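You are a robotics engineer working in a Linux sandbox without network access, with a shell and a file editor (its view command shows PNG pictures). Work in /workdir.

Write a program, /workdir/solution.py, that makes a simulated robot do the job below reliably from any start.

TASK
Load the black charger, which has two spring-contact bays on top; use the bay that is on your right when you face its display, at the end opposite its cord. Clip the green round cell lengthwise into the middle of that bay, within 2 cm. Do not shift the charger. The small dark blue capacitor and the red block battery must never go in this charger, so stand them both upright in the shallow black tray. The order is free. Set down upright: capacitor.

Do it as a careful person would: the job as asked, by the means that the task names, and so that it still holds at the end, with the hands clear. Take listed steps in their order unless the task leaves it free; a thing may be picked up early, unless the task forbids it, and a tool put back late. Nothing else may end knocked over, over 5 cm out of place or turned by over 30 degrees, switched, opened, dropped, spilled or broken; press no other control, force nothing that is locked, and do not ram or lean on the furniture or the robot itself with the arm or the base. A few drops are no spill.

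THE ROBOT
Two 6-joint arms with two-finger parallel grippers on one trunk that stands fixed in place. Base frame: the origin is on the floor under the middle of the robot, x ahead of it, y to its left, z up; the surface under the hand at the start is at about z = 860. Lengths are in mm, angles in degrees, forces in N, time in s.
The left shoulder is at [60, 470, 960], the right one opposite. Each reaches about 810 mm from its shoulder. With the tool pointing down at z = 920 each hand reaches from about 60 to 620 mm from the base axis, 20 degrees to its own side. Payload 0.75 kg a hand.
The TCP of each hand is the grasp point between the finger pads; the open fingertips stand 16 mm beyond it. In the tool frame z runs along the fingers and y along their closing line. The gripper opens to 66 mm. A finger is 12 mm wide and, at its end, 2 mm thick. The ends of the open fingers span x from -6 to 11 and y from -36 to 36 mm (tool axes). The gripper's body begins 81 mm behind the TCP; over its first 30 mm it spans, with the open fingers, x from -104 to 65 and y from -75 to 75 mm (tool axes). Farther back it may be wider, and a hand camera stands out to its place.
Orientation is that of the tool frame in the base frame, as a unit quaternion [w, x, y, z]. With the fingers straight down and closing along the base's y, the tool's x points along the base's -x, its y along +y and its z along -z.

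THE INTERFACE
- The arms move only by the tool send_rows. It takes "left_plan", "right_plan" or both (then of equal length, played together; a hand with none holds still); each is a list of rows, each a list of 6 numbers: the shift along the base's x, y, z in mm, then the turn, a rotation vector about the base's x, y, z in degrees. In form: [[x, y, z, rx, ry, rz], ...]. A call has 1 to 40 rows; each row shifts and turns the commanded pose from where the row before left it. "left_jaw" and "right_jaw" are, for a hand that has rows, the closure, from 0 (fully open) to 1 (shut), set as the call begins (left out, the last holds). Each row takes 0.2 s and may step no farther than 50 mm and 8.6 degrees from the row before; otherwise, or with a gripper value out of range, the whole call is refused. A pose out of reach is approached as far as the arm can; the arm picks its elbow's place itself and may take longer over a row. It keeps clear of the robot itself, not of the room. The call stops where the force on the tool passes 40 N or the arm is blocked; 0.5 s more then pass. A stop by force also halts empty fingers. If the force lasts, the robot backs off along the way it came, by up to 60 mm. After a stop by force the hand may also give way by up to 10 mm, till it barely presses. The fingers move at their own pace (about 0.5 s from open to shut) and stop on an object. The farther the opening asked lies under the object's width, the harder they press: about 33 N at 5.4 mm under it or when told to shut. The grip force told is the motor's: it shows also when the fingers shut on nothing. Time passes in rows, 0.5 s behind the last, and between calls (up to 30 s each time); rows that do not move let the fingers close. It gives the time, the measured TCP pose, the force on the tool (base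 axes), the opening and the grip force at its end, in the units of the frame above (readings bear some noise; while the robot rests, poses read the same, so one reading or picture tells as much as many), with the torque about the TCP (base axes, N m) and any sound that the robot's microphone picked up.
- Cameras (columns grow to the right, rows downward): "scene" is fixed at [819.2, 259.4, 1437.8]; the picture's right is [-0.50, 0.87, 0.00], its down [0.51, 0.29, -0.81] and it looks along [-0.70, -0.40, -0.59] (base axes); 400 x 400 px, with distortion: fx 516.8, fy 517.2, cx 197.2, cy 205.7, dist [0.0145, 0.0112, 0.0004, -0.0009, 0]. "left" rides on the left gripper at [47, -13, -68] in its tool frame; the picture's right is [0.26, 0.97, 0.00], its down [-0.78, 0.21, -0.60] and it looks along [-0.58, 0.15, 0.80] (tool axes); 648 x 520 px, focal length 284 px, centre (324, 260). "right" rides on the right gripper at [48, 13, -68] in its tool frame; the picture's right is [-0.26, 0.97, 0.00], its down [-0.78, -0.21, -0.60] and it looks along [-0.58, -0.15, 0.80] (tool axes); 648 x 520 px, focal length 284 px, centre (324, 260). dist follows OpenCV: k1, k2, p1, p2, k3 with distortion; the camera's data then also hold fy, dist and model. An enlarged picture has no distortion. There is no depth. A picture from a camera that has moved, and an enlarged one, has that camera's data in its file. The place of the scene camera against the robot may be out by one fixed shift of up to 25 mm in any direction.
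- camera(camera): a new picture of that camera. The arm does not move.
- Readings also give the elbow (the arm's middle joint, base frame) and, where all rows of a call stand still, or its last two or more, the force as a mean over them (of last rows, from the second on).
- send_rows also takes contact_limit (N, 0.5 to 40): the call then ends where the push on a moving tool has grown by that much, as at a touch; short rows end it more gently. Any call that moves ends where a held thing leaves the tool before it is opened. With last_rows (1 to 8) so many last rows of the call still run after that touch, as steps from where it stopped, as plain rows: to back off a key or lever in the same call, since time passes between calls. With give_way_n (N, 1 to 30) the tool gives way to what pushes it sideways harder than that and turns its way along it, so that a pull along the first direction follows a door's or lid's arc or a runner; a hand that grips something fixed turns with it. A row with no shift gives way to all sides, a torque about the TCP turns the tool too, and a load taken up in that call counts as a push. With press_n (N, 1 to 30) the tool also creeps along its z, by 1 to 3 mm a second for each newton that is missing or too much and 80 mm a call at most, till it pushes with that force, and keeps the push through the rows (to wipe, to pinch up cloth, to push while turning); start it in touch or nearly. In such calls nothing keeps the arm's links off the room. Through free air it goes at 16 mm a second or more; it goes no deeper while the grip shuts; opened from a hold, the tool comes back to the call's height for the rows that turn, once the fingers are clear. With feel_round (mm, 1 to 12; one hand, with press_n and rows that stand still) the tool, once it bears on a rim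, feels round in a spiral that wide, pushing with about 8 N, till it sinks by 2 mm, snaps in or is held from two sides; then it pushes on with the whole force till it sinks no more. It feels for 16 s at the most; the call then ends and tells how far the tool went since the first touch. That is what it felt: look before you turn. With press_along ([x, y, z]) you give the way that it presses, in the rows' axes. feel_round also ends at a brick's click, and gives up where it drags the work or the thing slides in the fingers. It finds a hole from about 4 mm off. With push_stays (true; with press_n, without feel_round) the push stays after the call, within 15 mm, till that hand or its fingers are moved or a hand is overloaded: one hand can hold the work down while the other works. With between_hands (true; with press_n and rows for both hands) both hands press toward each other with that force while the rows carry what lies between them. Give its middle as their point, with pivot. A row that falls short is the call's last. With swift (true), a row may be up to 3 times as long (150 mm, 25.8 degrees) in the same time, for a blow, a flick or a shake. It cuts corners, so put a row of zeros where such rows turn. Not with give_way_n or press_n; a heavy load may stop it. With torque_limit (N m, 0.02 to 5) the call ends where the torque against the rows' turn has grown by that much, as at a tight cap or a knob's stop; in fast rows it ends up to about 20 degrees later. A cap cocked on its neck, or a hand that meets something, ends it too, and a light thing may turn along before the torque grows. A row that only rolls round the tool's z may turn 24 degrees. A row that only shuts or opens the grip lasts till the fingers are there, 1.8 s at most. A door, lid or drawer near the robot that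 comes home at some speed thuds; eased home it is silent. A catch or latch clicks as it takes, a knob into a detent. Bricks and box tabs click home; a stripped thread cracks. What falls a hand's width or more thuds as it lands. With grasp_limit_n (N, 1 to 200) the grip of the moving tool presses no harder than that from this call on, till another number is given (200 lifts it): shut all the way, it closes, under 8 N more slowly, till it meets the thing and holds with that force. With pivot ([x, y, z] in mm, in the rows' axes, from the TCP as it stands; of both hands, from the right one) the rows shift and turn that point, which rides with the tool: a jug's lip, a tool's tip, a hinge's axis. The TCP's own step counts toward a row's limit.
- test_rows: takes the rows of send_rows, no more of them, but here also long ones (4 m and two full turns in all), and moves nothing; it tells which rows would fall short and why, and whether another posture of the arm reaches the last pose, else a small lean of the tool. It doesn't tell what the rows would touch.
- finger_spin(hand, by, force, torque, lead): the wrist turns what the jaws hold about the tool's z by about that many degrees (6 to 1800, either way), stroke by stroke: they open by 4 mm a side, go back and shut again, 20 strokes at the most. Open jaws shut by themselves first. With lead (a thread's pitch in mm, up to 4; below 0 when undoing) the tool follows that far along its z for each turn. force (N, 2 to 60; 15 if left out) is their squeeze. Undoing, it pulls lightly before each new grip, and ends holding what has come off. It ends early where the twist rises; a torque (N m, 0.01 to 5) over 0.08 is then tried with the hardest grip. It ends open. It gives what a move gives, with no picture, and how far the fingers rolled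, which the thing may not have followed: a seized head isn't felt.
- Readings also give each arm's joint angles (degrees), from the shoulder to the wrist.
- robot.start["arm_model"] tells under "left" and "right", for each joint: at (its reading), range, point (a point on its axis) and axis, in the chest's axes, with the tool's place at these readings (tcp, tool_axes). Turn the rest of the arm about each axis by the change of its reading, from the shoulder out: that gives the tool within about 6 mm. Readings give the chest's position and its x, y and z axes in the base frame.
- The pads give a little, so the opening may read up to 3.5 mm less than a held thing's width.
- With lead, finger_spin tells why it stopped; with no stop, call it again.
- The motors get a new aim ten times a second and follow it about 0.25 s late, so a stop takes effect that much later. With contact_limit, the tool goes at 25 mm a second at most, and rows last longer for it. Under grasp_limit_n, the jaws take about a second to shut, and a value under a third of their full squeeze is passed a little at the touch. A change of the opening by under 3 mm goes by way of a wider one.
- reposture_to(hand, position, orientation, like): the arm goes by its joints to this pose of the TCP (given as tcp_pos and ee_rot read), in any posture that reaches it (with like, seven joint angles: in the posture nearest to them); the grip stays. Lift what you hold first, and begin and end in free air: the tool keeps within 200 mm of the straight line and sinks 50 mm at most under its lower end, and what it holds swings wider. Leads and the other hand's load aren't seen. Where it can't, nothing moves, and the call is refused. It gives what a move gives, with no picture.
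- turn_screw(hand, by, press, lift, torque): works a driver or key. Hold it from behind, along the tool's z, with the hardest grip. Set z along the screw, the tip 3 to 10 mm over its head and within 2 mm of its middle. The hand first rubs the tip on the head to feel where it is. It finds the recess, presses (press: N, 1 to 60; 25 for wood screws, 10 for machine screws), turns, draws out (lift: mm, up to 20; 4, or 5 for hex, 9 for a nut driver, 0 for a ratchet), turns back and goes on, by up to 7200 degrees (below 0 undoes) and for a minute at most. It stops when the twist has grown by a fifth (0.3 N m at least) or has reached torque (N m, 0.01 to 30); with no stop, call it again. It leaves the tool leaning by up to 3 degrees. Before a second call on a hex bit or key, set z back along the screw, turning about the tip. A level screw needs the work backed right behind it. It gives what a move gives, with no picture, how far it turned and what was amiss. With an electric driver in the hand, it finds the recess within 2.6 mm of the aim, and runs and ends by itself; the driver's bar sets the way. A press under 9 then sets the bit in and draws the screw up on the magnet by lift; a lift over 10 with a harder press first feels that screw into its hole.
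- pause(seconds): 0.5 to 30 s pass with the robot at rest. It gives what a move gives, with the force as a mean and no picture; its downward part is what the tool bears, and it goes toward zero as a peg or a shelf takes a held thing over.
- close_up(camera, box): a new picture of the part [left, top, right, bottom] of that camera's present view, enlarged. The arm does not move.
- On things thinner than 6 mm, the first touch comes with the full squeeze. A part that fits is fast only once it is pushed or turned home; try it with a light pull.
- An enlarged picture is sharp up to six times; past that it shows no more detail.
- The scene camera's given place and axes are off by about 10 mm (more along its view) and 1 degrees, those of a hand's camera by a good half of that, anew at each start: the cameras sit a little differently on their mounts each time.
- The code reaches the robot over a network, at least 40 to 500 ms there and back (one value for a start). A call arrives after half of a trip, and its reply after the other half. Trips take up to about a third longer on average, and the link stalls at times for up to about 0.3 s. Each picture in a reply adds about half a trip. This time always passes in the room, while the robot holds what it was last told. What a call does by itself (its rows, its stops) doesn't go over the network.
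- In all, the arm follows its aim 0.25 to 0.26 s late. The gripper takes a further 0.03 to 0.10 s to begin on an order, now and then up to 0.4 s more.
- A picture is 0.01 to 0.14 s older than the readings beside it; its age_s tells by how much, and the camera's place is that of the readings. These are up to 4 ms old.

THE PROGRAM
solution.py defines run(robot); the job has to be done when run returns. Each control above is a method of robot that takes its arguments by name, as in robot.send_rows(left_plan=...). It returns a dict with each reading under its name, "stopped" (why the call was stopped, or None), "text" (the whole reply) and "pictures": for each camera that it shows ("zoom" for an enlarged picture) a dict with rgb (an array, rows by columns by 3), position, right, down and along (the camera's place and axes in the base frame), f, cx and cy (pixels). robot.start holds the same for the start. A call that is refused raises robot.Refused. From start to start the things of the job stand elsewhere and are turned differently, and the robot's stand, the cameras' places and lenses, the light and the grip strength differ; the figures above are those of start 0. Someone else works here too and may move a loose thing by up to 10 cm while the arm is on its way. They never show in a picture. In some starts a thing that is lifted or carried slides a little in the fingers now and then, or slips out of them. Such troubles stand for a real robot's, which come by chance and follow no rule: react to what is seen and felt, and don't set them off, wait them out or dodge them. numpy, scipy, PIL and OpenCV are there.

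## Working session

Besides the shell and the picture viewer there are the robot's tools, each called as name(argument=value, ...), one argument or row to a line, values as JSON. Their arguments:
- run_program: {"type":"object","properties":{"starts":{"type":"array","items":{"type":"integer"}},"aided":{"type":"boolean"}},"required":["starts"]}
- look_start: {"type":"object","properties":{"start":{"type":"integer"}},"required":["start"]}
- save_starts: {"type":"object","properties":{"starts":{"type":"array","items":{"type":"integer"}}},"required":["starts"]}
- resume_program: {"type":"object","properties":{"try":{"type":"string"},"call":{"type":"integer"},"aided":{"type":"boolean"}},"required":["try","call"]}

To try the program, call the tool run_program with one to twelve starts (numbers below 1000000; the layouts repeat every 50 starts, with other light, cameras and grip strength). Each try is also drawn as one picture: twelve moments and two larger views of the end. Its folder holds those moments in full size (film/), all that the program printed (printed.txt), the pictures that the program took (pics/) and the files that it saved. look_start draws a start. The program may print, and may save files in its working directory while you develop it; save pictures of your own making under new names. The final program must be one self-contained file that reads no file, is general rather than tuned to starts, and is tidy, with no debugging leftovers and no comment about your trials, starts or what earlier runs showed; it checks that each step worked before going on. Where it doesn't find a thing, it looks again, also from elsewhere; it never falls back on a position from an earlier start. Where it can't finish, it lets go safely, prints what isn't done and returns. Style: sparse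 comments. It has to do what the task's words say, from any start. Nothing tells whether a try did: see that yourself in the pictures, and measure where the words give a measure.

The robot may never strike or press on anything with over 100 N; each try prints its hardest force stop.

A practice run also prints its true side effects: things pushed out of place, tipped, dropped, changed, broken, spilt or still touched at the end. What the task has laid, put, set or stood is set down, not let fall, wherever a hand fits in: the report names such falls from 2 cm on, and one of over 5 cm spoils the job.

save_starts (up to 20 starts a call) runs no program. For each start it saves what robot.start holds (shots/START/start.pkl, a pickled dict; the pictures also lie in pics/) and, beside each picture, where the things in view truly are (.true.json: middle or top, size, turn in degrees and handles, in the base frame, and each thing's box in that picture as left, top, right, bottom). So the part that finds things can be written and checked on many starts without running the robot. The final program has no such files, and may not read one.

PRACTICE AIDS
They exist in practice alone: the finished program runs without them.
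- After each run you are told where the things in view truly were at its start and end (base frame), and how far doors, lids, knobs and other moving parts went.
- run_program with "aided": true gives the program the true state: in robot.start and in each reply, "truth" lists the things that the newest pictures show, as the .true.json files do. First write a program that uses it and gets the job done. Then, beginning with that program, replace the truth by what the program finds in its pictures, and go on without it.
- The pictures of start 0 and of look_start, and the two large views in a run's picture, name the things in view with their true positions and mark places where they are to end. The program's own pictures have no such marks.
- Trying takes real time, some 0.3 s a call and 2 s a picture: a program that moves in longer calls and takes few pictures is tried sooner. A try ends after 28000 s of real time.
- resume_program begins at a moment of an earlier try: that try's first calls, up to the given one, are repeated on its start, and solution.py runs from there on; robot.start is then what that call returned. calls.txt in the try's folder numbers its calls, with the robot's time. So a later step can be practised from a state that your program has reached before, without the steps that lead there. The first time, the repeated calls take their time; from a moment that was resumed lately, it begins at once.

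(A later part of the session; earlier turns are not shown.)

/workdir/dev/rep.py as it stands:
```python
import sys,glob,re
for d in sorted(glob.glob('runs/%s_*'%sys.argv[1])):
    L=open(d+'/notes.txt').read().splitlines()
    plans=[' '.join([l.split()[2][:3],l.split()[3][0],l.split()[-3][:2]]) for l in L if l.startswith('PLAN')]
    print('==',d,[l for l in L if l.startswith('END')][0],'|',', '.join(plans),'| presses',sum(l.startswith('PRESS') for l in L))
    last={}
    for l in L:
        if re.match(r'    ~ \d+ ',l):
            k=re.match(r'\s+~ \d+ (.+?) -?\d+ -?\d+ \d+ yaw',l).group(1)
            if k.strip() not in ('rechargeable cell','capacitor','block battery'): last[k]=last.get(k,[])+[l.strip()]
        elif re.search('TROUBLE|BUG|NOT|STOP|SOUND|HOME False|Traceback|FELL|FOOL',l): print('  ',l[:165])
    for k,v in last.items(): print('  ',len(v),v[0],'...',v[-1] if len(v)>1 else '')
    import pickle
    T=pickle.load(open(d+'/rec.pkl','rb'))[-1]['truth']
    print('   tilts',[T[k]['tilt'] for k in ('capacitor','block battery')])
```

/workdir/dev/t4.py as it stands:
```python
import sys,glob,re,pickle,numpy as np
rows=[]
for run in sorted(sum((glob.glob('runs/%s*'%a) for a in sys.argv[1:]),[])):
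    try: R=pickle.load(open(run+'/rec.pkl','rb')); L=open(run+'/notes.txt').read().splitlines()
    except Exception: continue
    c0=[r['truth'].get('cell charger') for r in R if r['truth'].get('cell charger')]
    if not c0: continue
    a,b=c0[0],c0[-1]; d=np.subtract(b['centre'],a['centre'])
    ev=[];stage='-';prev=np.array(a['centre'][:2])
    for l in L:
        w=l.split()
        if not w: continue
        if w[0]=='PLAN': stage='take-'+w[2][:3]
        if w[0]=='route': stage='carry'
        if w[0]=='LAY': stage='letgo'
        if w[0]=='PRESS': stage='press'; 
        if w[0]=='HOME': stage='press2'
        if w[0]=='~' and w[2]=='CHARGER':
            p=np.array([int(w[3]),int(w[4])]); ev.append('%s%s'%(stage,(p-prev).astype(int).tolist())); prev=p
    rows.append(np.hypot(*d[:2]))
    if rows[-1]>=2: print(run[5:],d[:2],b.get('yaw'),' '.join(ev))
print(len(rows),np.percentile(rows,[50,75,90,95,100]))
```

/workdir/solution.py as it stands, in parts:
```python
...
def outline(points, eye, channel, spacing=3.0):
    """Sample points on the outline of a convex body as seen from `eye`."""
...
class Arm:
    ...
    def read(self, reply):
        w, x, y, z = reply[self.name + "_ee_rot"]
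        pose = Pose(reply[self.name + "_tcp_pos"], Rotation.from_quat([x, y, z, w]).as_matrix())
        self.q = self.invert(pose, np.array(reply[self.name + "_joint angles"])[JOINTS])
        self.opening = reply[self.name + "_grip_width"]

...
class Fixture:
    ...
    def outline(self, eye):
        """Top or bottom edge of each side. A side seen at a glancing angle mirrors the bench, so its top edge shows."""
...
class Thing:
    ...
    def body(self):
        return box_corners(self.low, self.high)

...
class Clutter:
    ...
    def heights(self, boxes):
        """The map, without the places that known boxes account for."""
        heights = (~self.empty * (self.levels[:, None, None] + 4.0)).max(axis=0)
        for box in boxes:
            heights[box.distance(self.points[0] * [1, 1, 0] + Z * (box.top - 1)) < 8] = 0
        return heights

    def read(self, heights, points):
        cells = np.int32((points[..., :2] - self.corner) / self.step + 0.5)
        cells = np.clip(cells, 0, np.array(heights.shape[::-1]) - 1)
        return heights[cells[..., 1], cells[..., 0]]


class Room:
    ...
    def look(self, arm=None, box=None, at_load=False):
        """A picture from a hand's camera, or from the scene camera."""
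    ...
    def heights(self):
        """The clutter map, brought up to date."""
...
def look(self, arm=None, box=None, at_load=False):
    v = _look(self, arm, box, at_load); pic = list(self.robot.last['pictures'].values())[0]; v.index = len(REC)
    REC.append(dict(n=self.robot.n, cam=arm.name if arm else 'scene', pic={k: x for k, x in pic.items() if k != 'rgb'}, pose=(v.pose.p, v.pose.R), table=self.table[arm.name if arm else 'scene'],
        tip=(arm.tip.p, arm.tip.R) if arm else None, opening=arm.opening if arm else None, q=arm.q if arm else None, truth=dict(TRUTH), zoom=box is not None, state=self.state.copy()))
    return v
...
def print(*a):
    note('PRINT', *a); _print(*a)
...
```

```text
truly, at the end (base frame, mm): rechargeable cell middle [448.0, 51.0, 903.0], turned 0.0 degrees; right charger bay top [448.0, 50.0, 896.0], turned 0.0 degrees; capacitor middle [427.0, -197.0, 879.0], turned 48.0 degrees; antistatic tray top [380.0, -200.0, 863.0], turned 0.0 degrees; block battery middle [349.0, -200.0, 888.0], turned 179.0 degrees; cleaning cloth middle [318.0, 368.0, 861.0]; cell charger plug middle [440.0, 300.0, 881.0], turned 0.0 degrees; antistatic tray middle [380.0, -200.0, 871.0], turned 0.0 degrees; cell charger cord middle [457.0, 204.0, 877.0]; antistatic brush middle [490.0, 220.0, 868.0], turned 0.0 degrees; blue audio board middle [535.0, 282.0, 865.0], turned -98.0 degrees; four-port controller board middle [576.0, -324.0, 882.0], turned -90.0 degrees; reset lever middle [570.0, -271.0, 894.0], turned to -0.0 degrees (shut 0.0, open 22.0); card loader board middle [590.0, -463.0, 882.0], turned -88.0 degrees; disc hub middle [620.0, -453.0, 919.0], turned to -0.0 degrees (shut 0.0, open 360.0); ultrasonic bath power switch middle [617.0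, 374.0, 891.0], turned to -12.0 degrees (shut -12.0, open 12.0)
truly, parts that move: fan push switch slides from 0 (shut) to 3 (open) mm: -0 at the start, -0 to -0 on the way, -0 at the end; ultrasonic bath power switch turns from -12 (shut) to 12 (open) degrees: -12 at the start, -12 to -12 on the way, -12 at the end; left contact spring slides from 0 (shut) to 3 (open) mm: -0 at the start, -0 to -0 on the way, -0 at the end; right contact spring slides from 0 (shut) to 3 (open) mm: -0 at the start, -0 to 1.2 on the way, 1.1 at the end; disc hub turns from 0 (shut) to 360 (open) degrees: -0 at the start, -0 to -0 on the way, -0 at the end; fan rotor turns from 0 (shut) to 360 (open) degrees: 0 at the start, 0 to 0 on the way, 0 at the end; bath start button slides from 0 (shut) to 2 (open) mm: -0 at the start, -0 to -0 on the way, -0 at the end; reset lever turns from 0 (shut) to 22 (open) degrees: -0 at the start, -0 to -0 on the way, -0 at the end
Done: the battery in the tray
Done: the capacitor in the tray
Done: the cell in the charger

start 33428: the program ran to its end; ended at 242 s after 227 calls; force stops 0; side effects: none; picture: runs/039_start33428/film.png
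truly, at the start (base frame, mm): rechargeable cell middle [318.0, -61.0, 867.0], turned 0.0 degrees; right charger bay top [448.0, 0.0, 896.0], turned 0.0 degrees; capacitor middle [279.0, 123.0, 875.0], turned 4.0 degrees; antistatic tray top [380.0, -250.0, 863.0], turned 0.0 degrees; block battery middle [392.0, 167.0, 884.0], turned 13.0 degrees; antistatic tray middle [380.0, -250.0, 871.0], turned 0.0 degrees; left contact spring middle [413.0, -25.0, 903.0], slid to -0.0 (shut 0.0, open 3.0); cell charger middle [430.0, 0.0, 883.0], turned 0.0 degrees; cell charger cord middle [451.0, 152.0, 878.0]; right contact spring middle [448.0, -25.0, 903.0], slid to -0.0 (shut 0.0, open 3.0); cell charger plug middle [440.0, 250.0, 881.0], turned 0.0 degrees; antistatic brush middle [490.0, 170.0, 868.0], turned 0.0 degrees; cleaning cloth middle [318.0, 318.0, 861.0]; four-port controller board middle [576.0, -374.0, 882.0], turned -90.0 degrees; supply lead plug middle [538.0, -50.0, 863.0], turned -90.0 degrees; fan push switch middle [630.0, -341.0, 903.0], slid to -0.0 (shut 0.0, open 3.0)
truly, at the end (base frame, mm): rechargeable cell middle [447.0, 2.0, 903.0], turned 1.0 degrees; right charger bay top [448.0, 1.0, 896.0], turned 1.0 degrees; capacitor middle [411.0, -249.0, 879.0], turned 38.0 degrees; antistatic tray top [380.0, -250.0, 863.0], turned 0.0 degrees; block battery middle [349.0, -251.0, 888.0], turned -1.0 degrees; cleaning cloth middle [318.0, 318.0, 861.0]; antistatic tray middle [380.0, -250.0, 871.0], turned 0.0 degrees; cell charger plug middle [440.0, 250.0, 881.0], turned 0.0 degrees; cell charger cord middle [451.0, 153.0, 878.0]; antistatic brush middle [490.0, 170.0, 868.0], turned 0.0 degrees; four-port controller board middle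 [576.0, -374.0, 882.0], turned -90.0 degrees; blue audio board middle [535.0, 232.0, 865.0], turned -98.0 degrees; ultrasonic bath power switch middle [617.0, 324.0, 891.0], turned to -12.0 degrees (shut -12.0, open 12.0); card loader board middle [590.0, -513.0, 882.0], turned -88.0 degrees; fan push switch middle [630.0, -341.0, 903.0], slid to -0.0 (shut 0.0, open 3.0); disc hub middle [620.0, -503.0, 919.0], turned to -0.0 degrees (shut 0.0, open 360.0)
truly, parts that move: left contact spring slides from 0 (shut) to 3 (open) mm: -0 at the start, -0 to -0 on the way, -0 at the end; right contact spring slides from 0 (shut) to 3 (open) mm: -0 at the start, -0 to 1.6 on the way, 1.1 at the end; fan push switch slides from 0 (shut) to 3 (open) mm: -0 at the start, -0 to -0 on the way, -0 at the end; bath start button slides from 0 (shut) to 2 (open) mm: -0 at the start, -0 to -0 on the way, -0 at the end; ultrasonic bath power switch turns from -12 (shut) to 12 (open) degrees: -12 at the start, -12 to -12 on the way, -12 at the end; disc hub turns from 0 (shut) to 360 (open) degrees: -0 at the start, -0 to -0 on the way, -0 at the end; fan rotor turns from 0 (shut) to 360 (open) degrees: 0 at the start, 0 to 0 on the way, 0 at the end; reset lever turns from 0 (shut) to 22 (open) degrees: -0 at the start, -0 to -0 on the way, -0 at the end
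Done: the battery in the tray
Done: the capacitor in the tray
Done: the cell in the charger

start 33530: the program ran to its end; ended at 253 s after 231 calls; force stops 0; side effects: none; picture: runs/039_start33530/film.png
truly, at the start (base frame, mm): rechargeable cell middle [279.0, 2.0, 867.0], turned 0.0 degrees; right charger bay top [448.0, 100.0, 896.0], turned 0.0 degrees; capacitor middle [426.0, 187.0, 875.0], turned -172.0 degrees; antistatic tray top [380.0, -150.0, 863.0], turned 0.0 degrees; block battery middle [361.0, 291.0, 884.0], turned 86.0 degrees; antistatic tray middle [380.0, -150.0, 871.0], turned 0.0 degrees; cell charger cord middle [455.0, 253.0, 877.0]; left contact spring middle [413.0, 75.0, 903.0], slid to -0.0 (shut 0.0, open 3.0); cell charger plug middle [440.0, 350.0, 881.0], turned 0.0 degrees; right contact spring middle [448.0, 75.0, 903.0], slid to -0.0 (shut 0.0, open 3.0); antistatic brush middle [490.0, 270.0, 868.0], turned 0.0 degrees; cell charger middle [430.0, 100.0, 883.0], turned 0.0 degrees; cleaning cloth middle [318.0, 418.0, 861.0]; blue audio board middle [535.0, 332.0, 865.0], turned -98.0 degrees; supply lead plug middle [538.0, 50.0, 863.0], turned -90.0 degrees; lab beaker middle [525.0, 490.0, 907.0], turned -90.0 degrees
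truly, at the end (base frame, mm): rechargeable cell middle [446.0, 101.0, 903.0], turned 0.0 degrees; right charger bay top [448.0, 101.0, 896.0], turned 0.0 degrees; capacitor middle [425.0, -149.0, 879.0], turned -167.0 degrees; antistatic tray top [380.0, -150.0, 863.0], turned 0.0 degrees; block battery middle [349.0, -152.0, 888.0], turned 121.0 degrees; cleaning cloth middle [318.0, 418.0, 861.0]; cell charger plug middle [440.0, 350.0, 881.0], turned 0.0 degrees; cell charger cord middle [455.0, 254.0, 877.0]; antistatic brush middle [490.0, 270.0, 868.0], turned 0.0 degrees; antistatic tray middle [380.0, -150.0, 871.0], turned 0.0 degrees; lab beaker middle [525.0, 490.0, 907.0], turned -90.0 degrees; blue audio board middle [535.0, 332.0, 865.0], turned -98.0 degrees; cell charger middle [430.0, 101.0, 883.0], turned 0.0 degrees; left contact spring middle [413.0, 75.0, 903.0], slid to -0.0 (shut 0.0, open 3.0); four-port controller board middle [576.0, -274.0, 882.0], turned -90.0 degrees; card loader board middle [590.0, -413.0, 882.0], turned -88.0 degrees
truly, parts that move: left contact spring slides from 0 (shut) to 3 (open) mm: -0 at the start, -0 to -0 on the way, -0 at the end; right contact spring slides from 0 (shut) to 3 (open) mm: -0 at the start, -0 to 1.3 on the way, 1.1 at the end; disc hub turns from 0 (shut) to 360 (open) degrees: -0 at the start, -0 to -0 on the way, -0 at the end; fan push switch slides from 0 (shut) to 3 (open) mm: -0 at the start, -0 to -0 on the way, -0 at the end; bath start button slides from 0 (shut) to 2 (open) mm: -0 at the start, -0 to -0 on the way, -0 at the end; reset lever turns from 0 (shut) to 22 (open) degrees: -0 at the start, -0 to -0 on the way, -0 at the end; fan rotor turns from 0 (shut) to 360 (open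) degrees: 0 at the start, 0 to 0 on the way, 0 at the end; voltage dial turns from 0 (shut) to 240 (open) degrees: 0 at the start, 0 to 0 on the way, 0 at the end
Done: the battery in the tray
Done: the capacitor in the tray
Done: the cell in the charger

start 33631: the program ran to its end; ended at 335 s after 246 calls; force stops 0; side effects: none; picture: runs/039_start33631/film.png
truly, at the start (base frame, mm): rechargeable cell middle [318.0, -82.0, 867.0], turned 0.0 degrees; right charger bay top [448.0, 50.0, 896.0], turned 0.0 degrees; capacitor middle [256.0, 101.0, 875.0], turned 108.0 degrees; antistatic tray top [380.0, -200.0, 863.0], turned 0.0 degrees; block battery middle [380.0, 218.0, 884.0], turned 102.0 degrees; antistatic tray middle [380.0, -200.0, 871.0], turned 0.0 degrees; left contact spring middle [413.0, 25.0, 903.0], slid to -0.0 (shut 0.0, open 3.0); right contact spring middle [448.0, 25.0, 903.0], slid to -0.0 (shut 0.0, open 3.0); cell charger middle [430.0, 50.0, 883.0], turned 0.0 degrees; cell charger cord middle [451.0, 202.0, 878.0]; supply lead plug middle [538.0, 0.0, 863.0], turned -90.0 degrees; cell charger plug middle [440.0, 300.0, 881.0], turned 0.0 degrees; antistatic brush middle [490.0, 220.0, 868.0], turned 0.0 degrees; cleaning cloth middle [318.0, 368.0, 861.0]; four-port controller board middle [576.0, -324.0, 882.0], turned -90.0 degrees; fan push switch middle [630.0, -291.0, 903.0], slid to -0.0 (shut 0.0, open 3.0)
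truly, at the end (base frame, mm): rechargeable cell middle [446.0, 51.0, 903.0], turned 0.0 degrees; right charger bay top [447.0, 50.0, 896.0], turned 0.0 degrees; capacitor middle [412.0, -198.0, 879.0], turned 89.0 degrees; antistatic tray top [380.0, -200.0, 863.0], turned 0.0 degrees; block battery middle [349.0, -200.0, 888.0], turned 89.0 degrees; cleaning cloth middle [318.0, 368.0, 861.0]; cell charger plug middle [440.0, 300.0, 881.0], turned 0.0 degrees; antistatic tray middle [380.0, -200.0, 871.0], turned 0.0 degrees; lab beaker middle [525.0, 440.0, 907.0], turned -90.0 degrees; cell charger cord middle [451.0, 202.0, 878.0]; antistatic brush middle [490.0, 220.0, 868.0], turned 0.0 degrees; blue audio board middle [535.0, 282.0, 865.0], turned -98.0 degrees; four-port controller board middle [576.0, -324.0, 882.0], turned -90.0 degrees; card loader board middle [590.0, -463.0, 882.0], turned -88.0 degrees; disc hub middle [620.0, -453.0, 919.0], turned to -0.0 degrees (shut 0.0, open 360.0); cell charger middle [430.0, 50.0, 883.0], turned 0.0 degrees
truly, parts that move: left contact spring slides from 0 (shut) to 3 (open) mm: -0 at the start, -0 to -0 on the way, -0 at the end; right contact spring slides from 0 (shut) to 3 (open) mm: -0 at the start, -0 to 1.2 on the way, 1.1 at the end; fan push switch slides from 0 (shut) to 3 (open) mm: -0 at the start, -0 to -0 on the way, -0 at the end; ultrasonic bath power switch turns from -12 (shut) to 12 (open) degrees: -12 at the start, -12 to -12 on the way, -12 at the end; reset lever turns from 0 (shut) to 22 (open) degrees: -0 at the start, -0 to -0 on the way, -0 at the end; disc hub turns from 0 (shut) to 360 (open) degrees: -0 at the start, -0 to -0 on the way, -0 at the end; voltage dial turns from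 0 (shut) to 240 (open) degrees: 0 at the start, 0 to 0 on the way, 0 at the end; output button slides from 0 (shut) to 2 (open) mm: -0 at the start, -0 to -0 on the way, -0 at the end
Done: the battery in the tray
Done: the capacitor in the tray
Done: the cell in the charger

start 33732: the program ran to its end; ended at 239 s after 232 calls; force stops 0; side effects: none; picture: runs/039_start33732/film.png
truly, at the start (base frame, mm): rechargeable cell middle [253.0, -46.0, 867.0], turned 0.0 degrees; right charger bay top [448.0, 50.0, 896.0], turned 0.0 degrees; capacitor middle [331.0, 70.0, 875.0], turned -133.0 degrees; antistatic tray top [380.0, -200.0, 863.0], turned 0.0 degrees; block battery middle [270.0, 227.0, 884.0], turned -26.0 degrees; left contact spring middle [413.0, 25.0, 903.0], slid to -0.0 (shut 0.0, open 3.0); cell charger middle [430.0, 50.0, 883.0], turned 0.0 degrees; antistatic tray middle [380.0, -200.0, 871.0], turned 0.0 degrees; cell charger cord middle [451.0, 202.0, 878.0]; cell charger plug middle [440.0, 300.0, 881.0], turned 0.0 degrees; antistatic brush middle [490.0, 220.0, 868.0], turned 0.0 degrees; cleaning cloth middle [318.0, 368.0, 861.0]; supply lead plug middle [538.0, 0.0, 863.0], turned -90.0 degrees; blue audio board middle [535.0, 282.0, 865.0], turned -98.0 degrees; supply lead middle [616.0, 99.0, 863.0]; four-port controller board middle [576.0, -324.0, 882.0], turned -90.0 degrees
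truly, at the end (base frame, mm): rechargeable cell middle [446.0, 51.0, 903.0], turned 0.0 degrees; right charger bay top [447.0, 51.0, 896.0], turned 0.0 degrees; capacitor middle [426.0, -198.0, 879.0], turned 149.0 degrees; antistatic tray top [380.0, -200.0, 863.0], turned 0.0 degrees; block battery middle [350.0, -200.0, 888.0], turned -1.0 degrees; cleaning cloth middle [318.0, 368.0, 861.0]; cell charger plug middle [440.0, 300.0, 881.0], turned 0.0 degrees; antistatic tray middle [380.0, -200.0, 871.0], turned 0.0 degrees; cell charger cord middle [451.0, 202.0, 878.0]; antistatic brush middle [490.0, 220.0, 868.0], turned 0.0 degrees; four-port controller board middle [576.0, -324.0, 882.0], turned -90.0 degrees; card loader board middle [590.0, -463.0, 882.0], turned -88.0 degrees; ultrasonic bath power switch middle [617.0, 374.0, 891.0], turned to -12.0 degrees (shut -12.0, open 12.0); bath start button middle [620.0, 422.0, 892.0], slid to -0.0 (shut 0.0, open 2.0); disc hub middle [620.0, -453.0, 919.0], turned to -0.0 degrees (shut 0.0, open 360.0); cell charger middle [430.0, 50.0, 883.0], turned 0.0 degrees
truly, parts that move: left contact spring slides from 0 (shut) to 3 (open) mm: -0 at the start, -0 to -0 on the way, -0 at the end; ultrasonic bath power switch turns from -12 (shut) to 12 (open) degrees: -12 at the start, -12 to -12 on the way, -12 at the end; fan push switch slides from 0 (shut) to 3 (open) mm: -0 at the start, -0 to -0 on the way, -0 at the end; voltage dial turns from 0 (shut) to 240 (open) degrees: 0 at the start, 0 to 0 on the way, 0 at the end; right contact spring slides from 0 (shut) to 3 (open) mm: -0 at the start, -0 to 1.2 on the way, 1.2 at the end; disc hub turns from 0 (shut) to 360 (open) degrees: -0 at the start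, -0 to -0 on the way, -0 at the end; reset lever turns from 0 (shut) to 22 (open) degrees: -0 at the start, -0 to -0 on the way, -0 at the end; bath start button slides from 0 (shut) to 2 (open) mm: -0 at the start, -0 to -0 on the way, -0 at the end
Done: the battery in the tray
Done: the capacitor in the tray
Done: the cell in the charger

start 33835: the program ran to its end; ended at 274 s after 225 calls; force stops 0; side effects: none; picture: runs/039_start33835/film.png
truly, at the start (base frame, mm): rechargeable cell middle [332.0, -73.0, 867.0], turned 0.0 degrees; right charger bay top [448.0, 0.0, 896.0], turned 0.0 degrees; capacitor middle [254.0, 83.0, 875.0], turned 152.0 degrees; antistatic tray top [380.0, -250.0, 863.0], turned 0.0 degrees; block battery middle [299.0, 154.0, 884.0], turned 140.0 degrees; antistatic tray middle [380.0, -250.0, 871.0], turned 0.0 degrees; cell charger middle [430.0, 0.0, 883.0], turned 0.0 degrees; cell charger cord middle [451.0, 152.0, 878.0]; cell charger plug middle [440.0, 250.0, 881.0], turned 0.0 degrees; antistatic brush middle [490.0, 170.0, 868.0], turned 0.0 degrees; supply lead plug middle [538.0, -50.0, 863.0], turned -90.0 degrees; cleaning cloth middle [318.0, 318.0, 861.0]; four-port controller board middle [576.0, -374.0, 882.0], turned -90.0 degrees; blue audio board middle [535.0, 232.0, 865.0], turned -98.0 degrees; fan push switch middle [630.0, -341.0, 903.0], slid to -0.0 (shut 0.0, open 3.0); supply lead middle [616.0, 49.0, 863.0]
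truly, at the end (base frame, mm): rechargeable cell middle [449.0, 1.0, 903.0], turned 1.0 degrees; right charger bay top [448.0, 1.0, 896.0], turned 0.0 degrees; capacitor middle [412.0, -249.0, 879.0], turned 155.0 degrees; antistatic tray top [380.0, -250.0, 863.0], turned 0.0 degrees; block battery middle [349.0, -250.0, 888.0], turned 179.0 degrees; cleaning cloth middle [318.0, 318.0, 861.0]; antistatic tray middle [380.0, -250.0, 871.0], turned 0.0 degrees; cell charger plug middle [440.0, 250.0, 881.0], turned 0.0 degrees; lab beaker middle [525.0, 390.0, 907.0], turned -90.0 degrees; jug of flux cleaner middle [505.0, 500.0, 923.0], turned 0.0 degrees; cell charger cord middle [451.0, 153.0, 878.0]; four-port controller board middle [576.0, -374.0, 882.0], turned -90.0 degrees; antistatic brush middle [490.0, 170.0, 868.0], turned 0.0 degrees; blue audio board middle [535.0, 232.0, 865.0], turned -98.0 degrees; card loader board middle [590.0, -513.0, 882.0], turned -88.0 degrees; ultrasonic bath power switch middle [617.0, 324.0, 891.0], turned to -12.0 degrees (shut -12.0, open 12.0)
truly, parts that move: fan push switch slides from 0 (shut) to 3 (open) mm: -0 at the start, -0 to -0 on the way, -0 at the end; ultrasonic bath power switch turns from -12 (shut) to 12 (open) degrees: -12 at the start, -12 to -12 on the way, -12 at the end; left contact spring slides from 0 (shut) to 3 (open) mm: -0 at the start, -0 to -0 on the way, -0 at the end; right contact spring slides from 0 (shut) to 3 (open) mm: -0 at the start, -0 to 1.2 on the way, 1.2 at the end; disc hub turns from 0 (shut) to 360 (open) degrees: -0 at the start, -0 to -0 on the way, -0 at the end; fan rotor turns from 0 (shut) to 360 (open) degrees: 0 at the start, 0 to 0 on the way, 0 at the end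; reset lever turns from 0 (shut) to 22 (open) degrees: -0 at the start, -0 to -0 on the way, -0 at the end; voltage dial turns from 0 (shut) to 240 (open) degrees: 0 at the start, 0 to 0 on the way, 0 at the end
Done: the battery in the tray
Done: the capacitor in the tray
Done: the cell in the charger

start 33936: the program ran to its end; ended at 298 s after 244 calls; force stops 0; side effects: none; picture: runs/039_start33936/film.png
truly, at the start (base frame, mm): rechargeable cell middle [305.0, -93.0, 867.0], turned 0.0 degrees; right charger bay top [448.0, 50.0, 896.0], turned 0.0 degrees; capacitor middle [303.0, 133.0, 875.0], turned 81.0 degrees; antistatic tray top [380.0, -200.0, 863.0], turned 0.0 degrees; block battery middle [288.0, 214.0, 884.0], turned -20.0 degrees; antistatic tray middle [380.0, -200.0, 871.0], turned 0.0 degrees; cell charger middle [430.0, 50.0, 883.0], turned 0.0 degrees; cell charger cord middle [451.0, 202.0, 878.0]; cell charger plug middle [440.0, 300.0, 881.0], turned 0.0 degrees; antistatic brush middle [490.0, 220.0, 868.0], turned 0.0 degrees; cleaning cloth middle [318.0, 368.0, 861.0]; supply lead plug middle [538.0, 0.0, 863.0], turned -90.0 degrees; blue audio board middle [535.0, 282.0, 865.0], turned -98.0 degrees; four-port controller board middle [576.0, -324.0, 882.0], turned -90.0 degrees; supply lead middle [616.0, 99.0, 863.0]
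truly, at the end (base frame, mm): rechargeable cell middle [448.0, 51.0, 903.0], turned 0.0 degrees; right charger bay top [448.0, 50.0, 896.0], turned 0.0 degrees; capacitor middle [427.0, -199.0, 879.0], turned -34.0 degrees; antistatic tray top [380.0, -200.0, 863.0], turned 0.0 degrees; block battery middle [350.0, -199.0, 888.0], turned 0.0 degrees; cleaning cloth middle [318.0, 368.0, 861.0]; antistatic tray middle [380.0, -200.0, 871.0], turned 0.0 degrees; cell charger cord middle [451.0, 202.0, 878.0]; antistatic brush middle [490.0, 220.0, 868.0], turned 0.0 degrees; blue audio board middle [535.0, 282.0, 865.0], turned -98.0 degrees; four-port controller board middle [576.0, -324.0, 882.0], turned -90.0 degrees; reset lever middle [570.0, -271.0, 894.0], turned to -0.0 degrees (shut 0.0, open 22.0); card loader board middle [590.0, -463.0, 882.0], turned -88.0 degrees; disc hub middle [620.0, -453.0, 919.0], turned to -0.0 degrees (shut 0.0, open 360.0); cell charger middle [430.0, 50.0, 883.0], turned 0.0 degrees; fan push switch middle [630.0, -291.0, 903.0], slid to -0.0 (shut 0.0, open 3.0)
truly, parts that move: disc hub turns from 0 (shut) to 360 (open) degrees: -0 at the start, -0 to -0 on the way, -0 at the end; ultrasonic bath power switch turns from -12 (shut) to 12 (open) degrees: -12 at the start, -12 to -12 on the way, -12 at the end; left contact spring slides from 0 (shut) to 3 (open) mm: -0 at the start, -0 to -0 on the way, -0 at the end; right contact spring slides from 0 (shut) to 3 (open) mm: -0 at the start, -0 to 1.2 on the way, 1.1 at the end; fan push switch slides from 0 (shut) to 3 (open) mm: -0 at the start, -0 to -0 on the way, -0 at the end; reset lever turns from 0 (shut) to 22 (open) degrees: -0 at the start, -0 to -0 on the way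, -0 at the end; fan rotor turns from 0 (shut) to 360 (open) degrees: 0 at the start, 0 to 0 on the way, 0 at the end; voltage dial turns from 0 (shut) to 240 (open) degrees: 0 at the start, 0 to 0 on the way, 0 at the end
Done: the battery in the tray
Done: the capacitor in the tray
Done: the cell in the charger

start 34037: the program ran to its end; ended at 262 s after 257 calls; force stops 0; side effects: none; picture: runs/039_start34037/film.png
truly, at the start (base frame, mm): rechargeable cell middle [309.0, -51.0, 867.0], turned 0.0 degrees; right charger bay top [448.0, 100.0, 896.0], turned 0.0 degrees; capacitor middle [306.0, 128.0, 875.0], turned 16.0 degrees; antistatic tray top [380.0, -150.0, 863.0], turned 0.0 degrees; block battery middle [384.0, 284.0, 884.0], turned -136.0 degrees; cell charger cord middle [451.0, 252.0, 878.0]; left contact spring middle [413.0, 75.0, 903.0], slid to -0.0 (shut 0.0, open 3.0); cell charger middle [430.0, 100.0, 883.0], turned 0.0 degrees; cell charger plug middle [440.0, 350.0, 881.0], turned 0.0 degrees; antistatic brush middle [490.0, 270.0, 868.0], turned 0.0 degrees; antistatic tray middle [380.0, -150.0, 871.0], turned 0.0 degrees; blue audio board middle [535.0, 332.0, 865.0], turned -98.0 degrees; cleaning cloth middle [318.0, 418.0, 861.0]; supply lead plug middle [538.0, 50.0, 863.0], turned -90.0 degrees; supply lead middle [616.0, 149.0, 863.0]; lab beaker middle [525.0, 490.0, 907.0], turned -90.0 degrees
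truly, at the end (base frame, mm): rechargeable cell middle [447.0, 100.0, 903.0], turned 0.0 degrees; right charger bay top [448.0, 100.0, 896.0], turned 0.0 degrees; capacitor middle [412.0, -150.0, 879.0], turned 49.0 degrees; antistatic tray top [380.0, -150.0, 863.0], turned 0.0 degrees; block battery middle [349.0, -150.0, 888.0], turned -179.0 degrees; cleaning cloth middle [318.0, 418.0, 861.0]; cell charger plug middle [440.0, 350.0, 881.0], turned 0.0 degrees; cell charger cord middle [451.0, 252.0, 878.0]; antistatic brush middle [490.0, 270.0, 868.0], turned 0.0 degrees; antistatic tray middle [380.0, -150.0, 871.0], turned 0.0 degrees; lab beaker middle [525.0, 490.0, 907.0], turned -90.0 degrees; cell charger middle [430.0, 100.0, 883.0], turned 0.0 degrees; left contact spring middle [413.0, 75.0, 903.0], slid to -0.0 (shut 0.0, open 3.0); four-port controller board middle [576.0, -274.0, 882.0], turned -90.0 degrees; card loader board middle [590.0, -413.0, 882.0], turned -88.0 degrees; right contact spring middle [448.0, 73.0, 903.0], slid to 1.1 (shut 0.0, open 3.0)
truly, parts that move: left contact spring slides from 0 (shut) to 3 (open) mm: -0 at the start, -0 to -0 on the way, -0 at the end; right contact spring slides from 0 (shut) to 3 (open) mm: -0 at the start, -0 to 1.8 on the way, 1.1 at the end; disc hub turns from 0 (shut) to 360 (open) degrees: -0 at the start, -0 to -0 on the way, -0 at the end; fan push switch slides from 0 (shut) to 3 (open) mm: -0 at the start, -0 to -0 on the way, -0 at the end; reset lever turns from 0 (shut) to 22 (open) degrees: -0 at the start, -0 to -0 on the way, -0 at the end; ultrasonic bath power switch turns from -12 (shut) to 12 (open) degrees: -12 at the start, -12 to -12 on the way, -12 at the end; bath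 start button slides from 0 (shut) to 2 (open) mm: -0 at the start, -0 to -0 on the way, -0 at the end; voltage dial turns from 0 (shut) to 240 (open) degrees: 0 at the start, 0 to 0 on the way, 0 at the end
Done: the battery in the tray
Done: the capacitor in the tray
Done: the cell in the charger

start 34115: the program ran to its end; ended at 267 s after 273 calls; force stops 0; side effects: none; picture: runs/039_start34115/film.png
truly, at the start (base frame, mm): rechargeable cell middle [321.0, -70.0, 867.0], turned 0.0 degrees; right charger bay top [498.0, 0.0, 896.0], turned 0.0 degrees; capacitor middle [429.0, 101.0, 875.0], turned 2.0 degrees; antistatic tray top [430.0, -250.0, 863.0], turned 0.0 degrees; block battery middle [339.0, 179.0, 884.0], turned -104.0 degrees; antistatic tray middle [430.0, -250.0, 871.0], turned 0.0 degrees; left contact spring middle [463.0, -25.0, 903.0], slid to -0.0 (shut 0.0, open 3.0); cell charger middle [480.0, 0.0, 883.0], turned 0.0 degrees; cell charger cord middle [501.0, 152.0, 878.0]; four-port controller board middle [626.0, -374.0, 882.0], turned -90.0 degrees; cell charger plug middle [490.0, 250.0, 881.0], turned 0.0 degrees; cleaning cloth middle [368.0, 318.0, 861.0]; antistatic brush middle [540.0, 170.0, 868.0], turned 0.0 degrees; supply lead plug middle [588.0, -50.0, 863.0], turned -90.0 degrees; fan push switch middle [680.0, -341.0, 903.0], slid to -0.0 (shut 0.0, open 3.0); printed fan bracket middle [700.0, -351.0, 890.0], turned -94.0 degrees
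truly, at the end (base frame, mm): rechargeable cell middle [496.0, 1.0, 903.0], turned 0.0 degrees; right charger bay top [498.0, 0.0, 896.0], turned 0.0 degrees; capacitor middle [477.0, -248.0, 879.0], turned 0.0 degrees; block battery middle [399.0, -251.0, 888.0], turned -105.0 degrees; cleaning cloth middle [368.0, 318.0, 861.0]; antistatic tray middle [430.0, -250.0, 871.0], turned 0.0 degrees; cell charger plug middle [490.0, 250.0, 881.0], turned 0.0 degrees; lab beaker middle [575.0, 390.0, 907.0], turned -90.0 degrees; jug of flux cleaner middle [555.0, 500.0, 923.0], turned 0.0 degrees; cell charger cord middle [501.0, 152.0, 878.0]; four-port controller board middle [626.0, -374.0, 882.0], turned -90.0 degrees; antistatic brush middle [540.0, 170.0, 868.0], turned 0.0 degrees; blue audio board middle [585.0, 232.0, 865.0], turned -98.0 degrees; left contact spring middle [463.0, -25.0, 903.0], slid to -0.0 (shut 0.0, open 3.0); card loader board middle [640.0, -513.0, 882.0], turned -88.0 degrees; bath start button middle [670.0, 372.0, 892.0], slid to -0.0 (shut 0.0, open 2.0)
truly, parts that move: left contact spring slides from 0 (shut) to 3 (open) mm: -0 at the start, -0 to -0 on the way, -0 at the end; fan push switch slides from 0 (shut) to 3 (open) mm: -0 at the start, -0 to -0 on the way, -0 at the end; bath start button slides from 0 (shut) to 2 (open) mm: -0 at the start, -0 to -0 on the way, -0 at the end; ultrasonic bath power switch turns from -12 (shut) to 12 (open) degrees: -12 at the start, -12 to -12 on the way, -12 at the end; right contact spring slides from 0 (shut) to 3 (open) mm: -0 at the start, -0 to 1.2 on the way, 1.2 at the end; disc hub turns from 0 (shut) to 360 (open) degrees: -0 at the start, -0 to -0 on the way, -0 at the end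; reset lever turns from 0 (shut) to 22 (open) degrees: -0 at the start, -0 to -0 on the way, -0 at the end; voltage dial turns from 0 (shut) to 240 (open) degrees: 0 at the start, 0 to 0 on the way, 0 at the end
Done: the battery in the tray
Done: the capacitor in the tray
Done: the cell in the charger
```

```bash
cd /workdir; python3 dev/rep.py 039 | grep -v "tilts \[0, 0\]" | grep -v "~" | cut -c1-130; python3 dev/t4.py 039; cp -r src dev/src_v9; cat dev/t2.py | head -30; python3 dev/t2.py 038 039 2>&1 | tail -12 | cut -c1-150
```

```text
== runs/039_start33020 END 303 289.0 | bat l be, bat r tr, cap l be, cap r tr, cel l ba | presses 2
== runs/039_start33123 END 233 270.2 | bat l be, bat r tr, cap r tr, cel l ba | presses 1
== runs/039_start33224 END 293 296.6 | bat l be, bat r tr, cap l be, cap l be, cap r tr, cel l ba | presses 2
== runs/039_start33326 END 249 306.9 | bat l be, bat r tr, cap l be, cap r tr, cel l ba | presses 1
== runs/039_start33428 END 227 241.6 | bat l be, bat r tr, cap r tr, cel l ba | presses 1
== runs/039_start33530 END 231 253.3 | bat l tr, cap l be, cap r tr, cel l ba | presses 1
== runs/039_start33631 END 246 334.4 | bat l be, bat r tr, cap r tr, cel l ba | presses 1
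== runs/039_start33732 END 232 239.4 | bat l be, bat r tr, cap r tr, cel l ba | presses 1
== runs/039_start33835 END 225 274.0 | bat l be, bat r tr, cap r tr, cel r ba | presses 1
== runs/039_start33936 END 244 298.3 | bat l be, bat r tr, cap r tr, cel l ba | presses 1
== runs/039_start34037 END 257 262.1 | bat l be, bat r tr, cap r tr, cel l ba, cel l ba | presses 1
== runs/039_start34115 END 273 267.1 | bat l be, bat r tr, cap l be, cap r tr, cel l ba | presses 1
12 [0. 1. 1. 1. 1.]
import glob,pickle,numpy as np,sys
for run in sorted(glob.glob('runs/%s*'%sys.argv[1])):
    try: R=pickle.load(open(run+'/rec.pkl','rb'))
    except Exception: continue
    out=[]
    for a,b in zip(R,R[1:]):
        for k,t in b['truth'].items():
            o=a['truth'].get(k)
            if o and 'centre' in o and np.abs(np.subtract(o['centre'],t['centre'])).max()>6:
                low=lambda t:t.get('foot_top_z',[0])[0]<865
                if low(o) and low(t): out.append((b['n'],k[:9],o['centre'][:2],t['centre'][:2]))
    print(run,out)
runs/038_start31000 []
runs/038_start31101 []
runs/038_start31202 []
runs/038_start31304 []
runs/038_start31405 []
runs/038_start31506 []
runs/038_start31607 []
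runs/038_start31708 []
runs/038_start31813 []
runs/038_start31916 []
runs/038_start32017 []
runs/038_start32119 []
```

```bash
cd /workdir && cat src/*.py | grep -n -B1 '^\s*"""' | grep -v '^--' | paste - - | sed -E 's/ +/ /g' | awk -F'\t' '{split($1,a,"def |class "); split(a[2],b,"[(:]"); print b[1] " | " substr($2, index($2,"\"\"\"")+3, 80)}' | tail -n +2; grep -n '#' src/*.py | cut -c1-140
```

```text
 | 6-def table_colour(rgb):
 | 4-def coloured(name, rgb):
 | 1-class View:
 | 0- def scale(self, point):
 | 3- def detail(self):
 | 6- def shows_whole(self, pixels):
 | 2-def along(a, b, channel, inside, spacing=3.0, trim=1.0):
 | 0-def outline(points, eye, channel, spacing=3.0):
 | 1-def find_edges(view, pose, samples, reach, least):
 | 3-def fit_edges(view, pose, model, spread, reaches, least=0.1):
 | 5-def finger(opening, side, height=62.0):
 | 1-def knuckle(opening, side):
 | 7-class Arm:
 | 2- def chain(self, q):
 | 1- def solve(self, pose, seed=None):
 | 4- def posture(self, positions, rotations):
 | 5- def above(self, pose, height, way=Z):
 | 8- def aim(self, q, side, push):
 | 7- def line(self, q, goal, speed, bend=np.zeros(3)):
 | 5- def play(self, path, push=np.zeros(3), aimed=None, **options):
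 | 1- def nudge(self, miss, weights):
 | 3- def settle(self, goal, within, tries, vertical=0.7):
 | 0-class Fixture:
 | 1- def outline(self, eye):
 | 2- def search(self, view):
 | 0- def fit(self, view, guess, slack):
 | 7-class Charger(Fixture):
 | 5- def in_bay(self, rise, slope):
 | 6- def deck_edges(self, eye):
 | 0- def rough_edges(self, eye):
 | 1- def guesses(self, view, guess):
 | 3-class Thing:
 | 5- def blobs(self, view):
 | 9- def shine(self, view, pose):
 | 9- def glitter(self, view, pose):
 | 8- def match(self, view, pixels, floors, slack, likely=(), may_lean=False):
 | 0-class Grasp:
 | 9-def side_on(swings, reach):
 | 5-def near_wall(sides, end):
 | 5-def straddle(swing):
 | 9-class Clutter:
 | 3- def heights(self, boxes):
 | 6-class Room:
 | 4- def forget(self):
 | 2- def look(self, arm=None, box=None, at_load=False):
 | 3- def zoom(self, view, points, margin, at_load=False):
 | 5- def travel(self, arm, goal):
 | 0- def vantage(self, arm, point, yaw, distance=200.0):
 | 1- def align_camera(self, arm):
 | 0- def slack(self, arm, point):
 | 9- def learn(self, fixture, view, fit):
 | 17- def unsettle(self, fixture):
 | 21- def candidates(self, fixture, view):
 | 26- def sight(self, arm, fixture, expected):
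 | 68- def heights(self):
 | 77- def floors(self, view, pixel):
 | 83- def by_wall(self, point):
 | 88- def patches(self, thing, view, anywhere):
 | 98- def spot(self, arm, thing, view=None, anywhere=True):
 | 24- def search(self, thing):
 | 45-def hand_points(arm, opening):
 | 56-class Site:
 | 66-class Planner:
 | 82- def crowding(self, site, fingers, rest):
 | 92- def rate(self, arm, site, hold, opening):
 | 12- def best(self, arm, site, hold, opening):
 | 44- def bench(self):
 | 67- def plan(self):
 | 92- def relay(self, finish):
 | 02- def plan_press(self):
 | 12- def route(self, arm, held, goal):
 | 47- def over_bay(self, thing):
 | 54- def rise(self, cell):
 | 63- def inspect(self, thing):
 | 81- def confirm(self, arm, thing, grasp, within, with_others=False):
 | 95- def reach(self, thing):
 | 29- def check_hold(self, arm):
 | 48- def target(self, arm, site):
 | 58- def carry(self, arm, site):
 | 09- def press(self, cell):
 | 25- def push_home(self, arm, home, inward, rise):
 | 46- def recover(self):
 | 64- def lower_load(self, arm):
 | 70- def attempt(self, step, *arguments):
 | 89- def worth_pressing(self, cell):
 | 01- def finish(self, thing):
 | 17- def work(self):
 | 
src/10_geom.py:18:# ---------------------------------------------------------------- geometry
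src/20_view.py:2:# ---------------------------------------------------------------- pictures
src/30_arm.py:3:# ---------------------------------------------------------------- arms
src/40_fixtures.py:3:# ---------------------------------------------------------------- charger and tray
src/50_things.py:3:# ---------------------------------------------------------------- the three loose things
src/60_room.py:3:# ---------------------------------------------------------------- looking and calibrating
src/70_plan.py:3:# ---------------------------------------------------------------- planning
src/80_job.py:3:# ---------------------------------------------------------------- the job
src/80_job.py:249:            # A failed recovery is repeated only while something is still held.
```

```bash
cd /workdir && python3 - <<'EOF'
import glob,re,ast
drop=['def table_colour','def coloured','def shows_whole','def outline(points','def knuckle','def chain','def solve','def detail','def deck_edges',
'def forget','def look(','def vantage','def heights(self):','def floors','def by_wall','def best','def bench','def plan_press','def inspect','def target',
'def lower_load','def recover','def unsettle','def zoom','def hand_points','def settle','def nudge']
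for f in sorted(glob.glob('src/*.py')):
    L=open(f).read().split('\n'); out=[]
    for i,l in enumerate(L):
        s=l.strip()
        if s.startswith('"""') and s.endswith('"""') and len(s)>6 and i and any(d in L[i-1] for d in drop) and not any(k in L[i-1] for k in ('def settle','def nudge','def solve')): continue
        out.append(l)
    open(f,'w').write('\n'.join(out))
def strip(d):
    t=ast.parse(''.join(open(f).read() for f in sorted(glob.glob(d+'/*.py'))))
    for n in ast.walk(t):
        if isinstance(n,(ast.FunctionDef,ast.ClassDef,ast.Module)) and ast.get_docstring(n): n.body=n.body[1:]
    return ast.dump(t)
print('same code:',strip('src')==strip('dev/src_v9'))
EOF
cat src/*.py > solution.py; python3 -m pyflakes solution.py 2>&1 | head; python3 -c "
import solution,ast,re,collections
s=open('solution.py').read(); t=ast.parse(s)
names=[n.name for n in ast.walk(t) if isinstance(n,(ast.FunctionDef,ast.ClassDef))]
print('unused:',[n for n in set(names) if len(re.findall(r'\b'+n+r'\b',s))<2 and not n.startswith('__')])"; rm -rf __pycache__
wc -l solution.py; grep -c '"""' solution.py; awk 'length>120' solution.py; grep -nE "open\(|pickle|truth|imwrite|debug|TODO|trial[s ]|start [0-9]|print\(" solution.py | cut -c1-140; grep -n -B3 -A2 "^# ----" solution.py | grep -c "^[0-9]*-$"
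```

```text
same code: True
python3.13: No module named pyflakes
unused: ['run']
1608 solution.py
68
1533:                print(trouble)
1555:            print(trouble)
1608:        print(f"{'Done' if done else 'NOT done'}: the {thing.name} in the {job.fixture_for(thing).name}")
25
```

```bash
cd /workdir && python3 - <<'EOF'
import glob,re
for k,f in enumerate(sorted(glob.glob('src/*.py'))):
    s=open(f).read().strip('\n')+'\n'
    open(f,'w').write(('\n\n' if k else '')+s)
EOF
cat src/*.py > solution.py && python3 -c "compile(open('solution.py').read(),'s','exec')" && md5sum solution.py && cp solution.py dev/final_v1.py
```

```text
ccae0d06b5d69afcb4a8c970b387a9b8  solution.py
```

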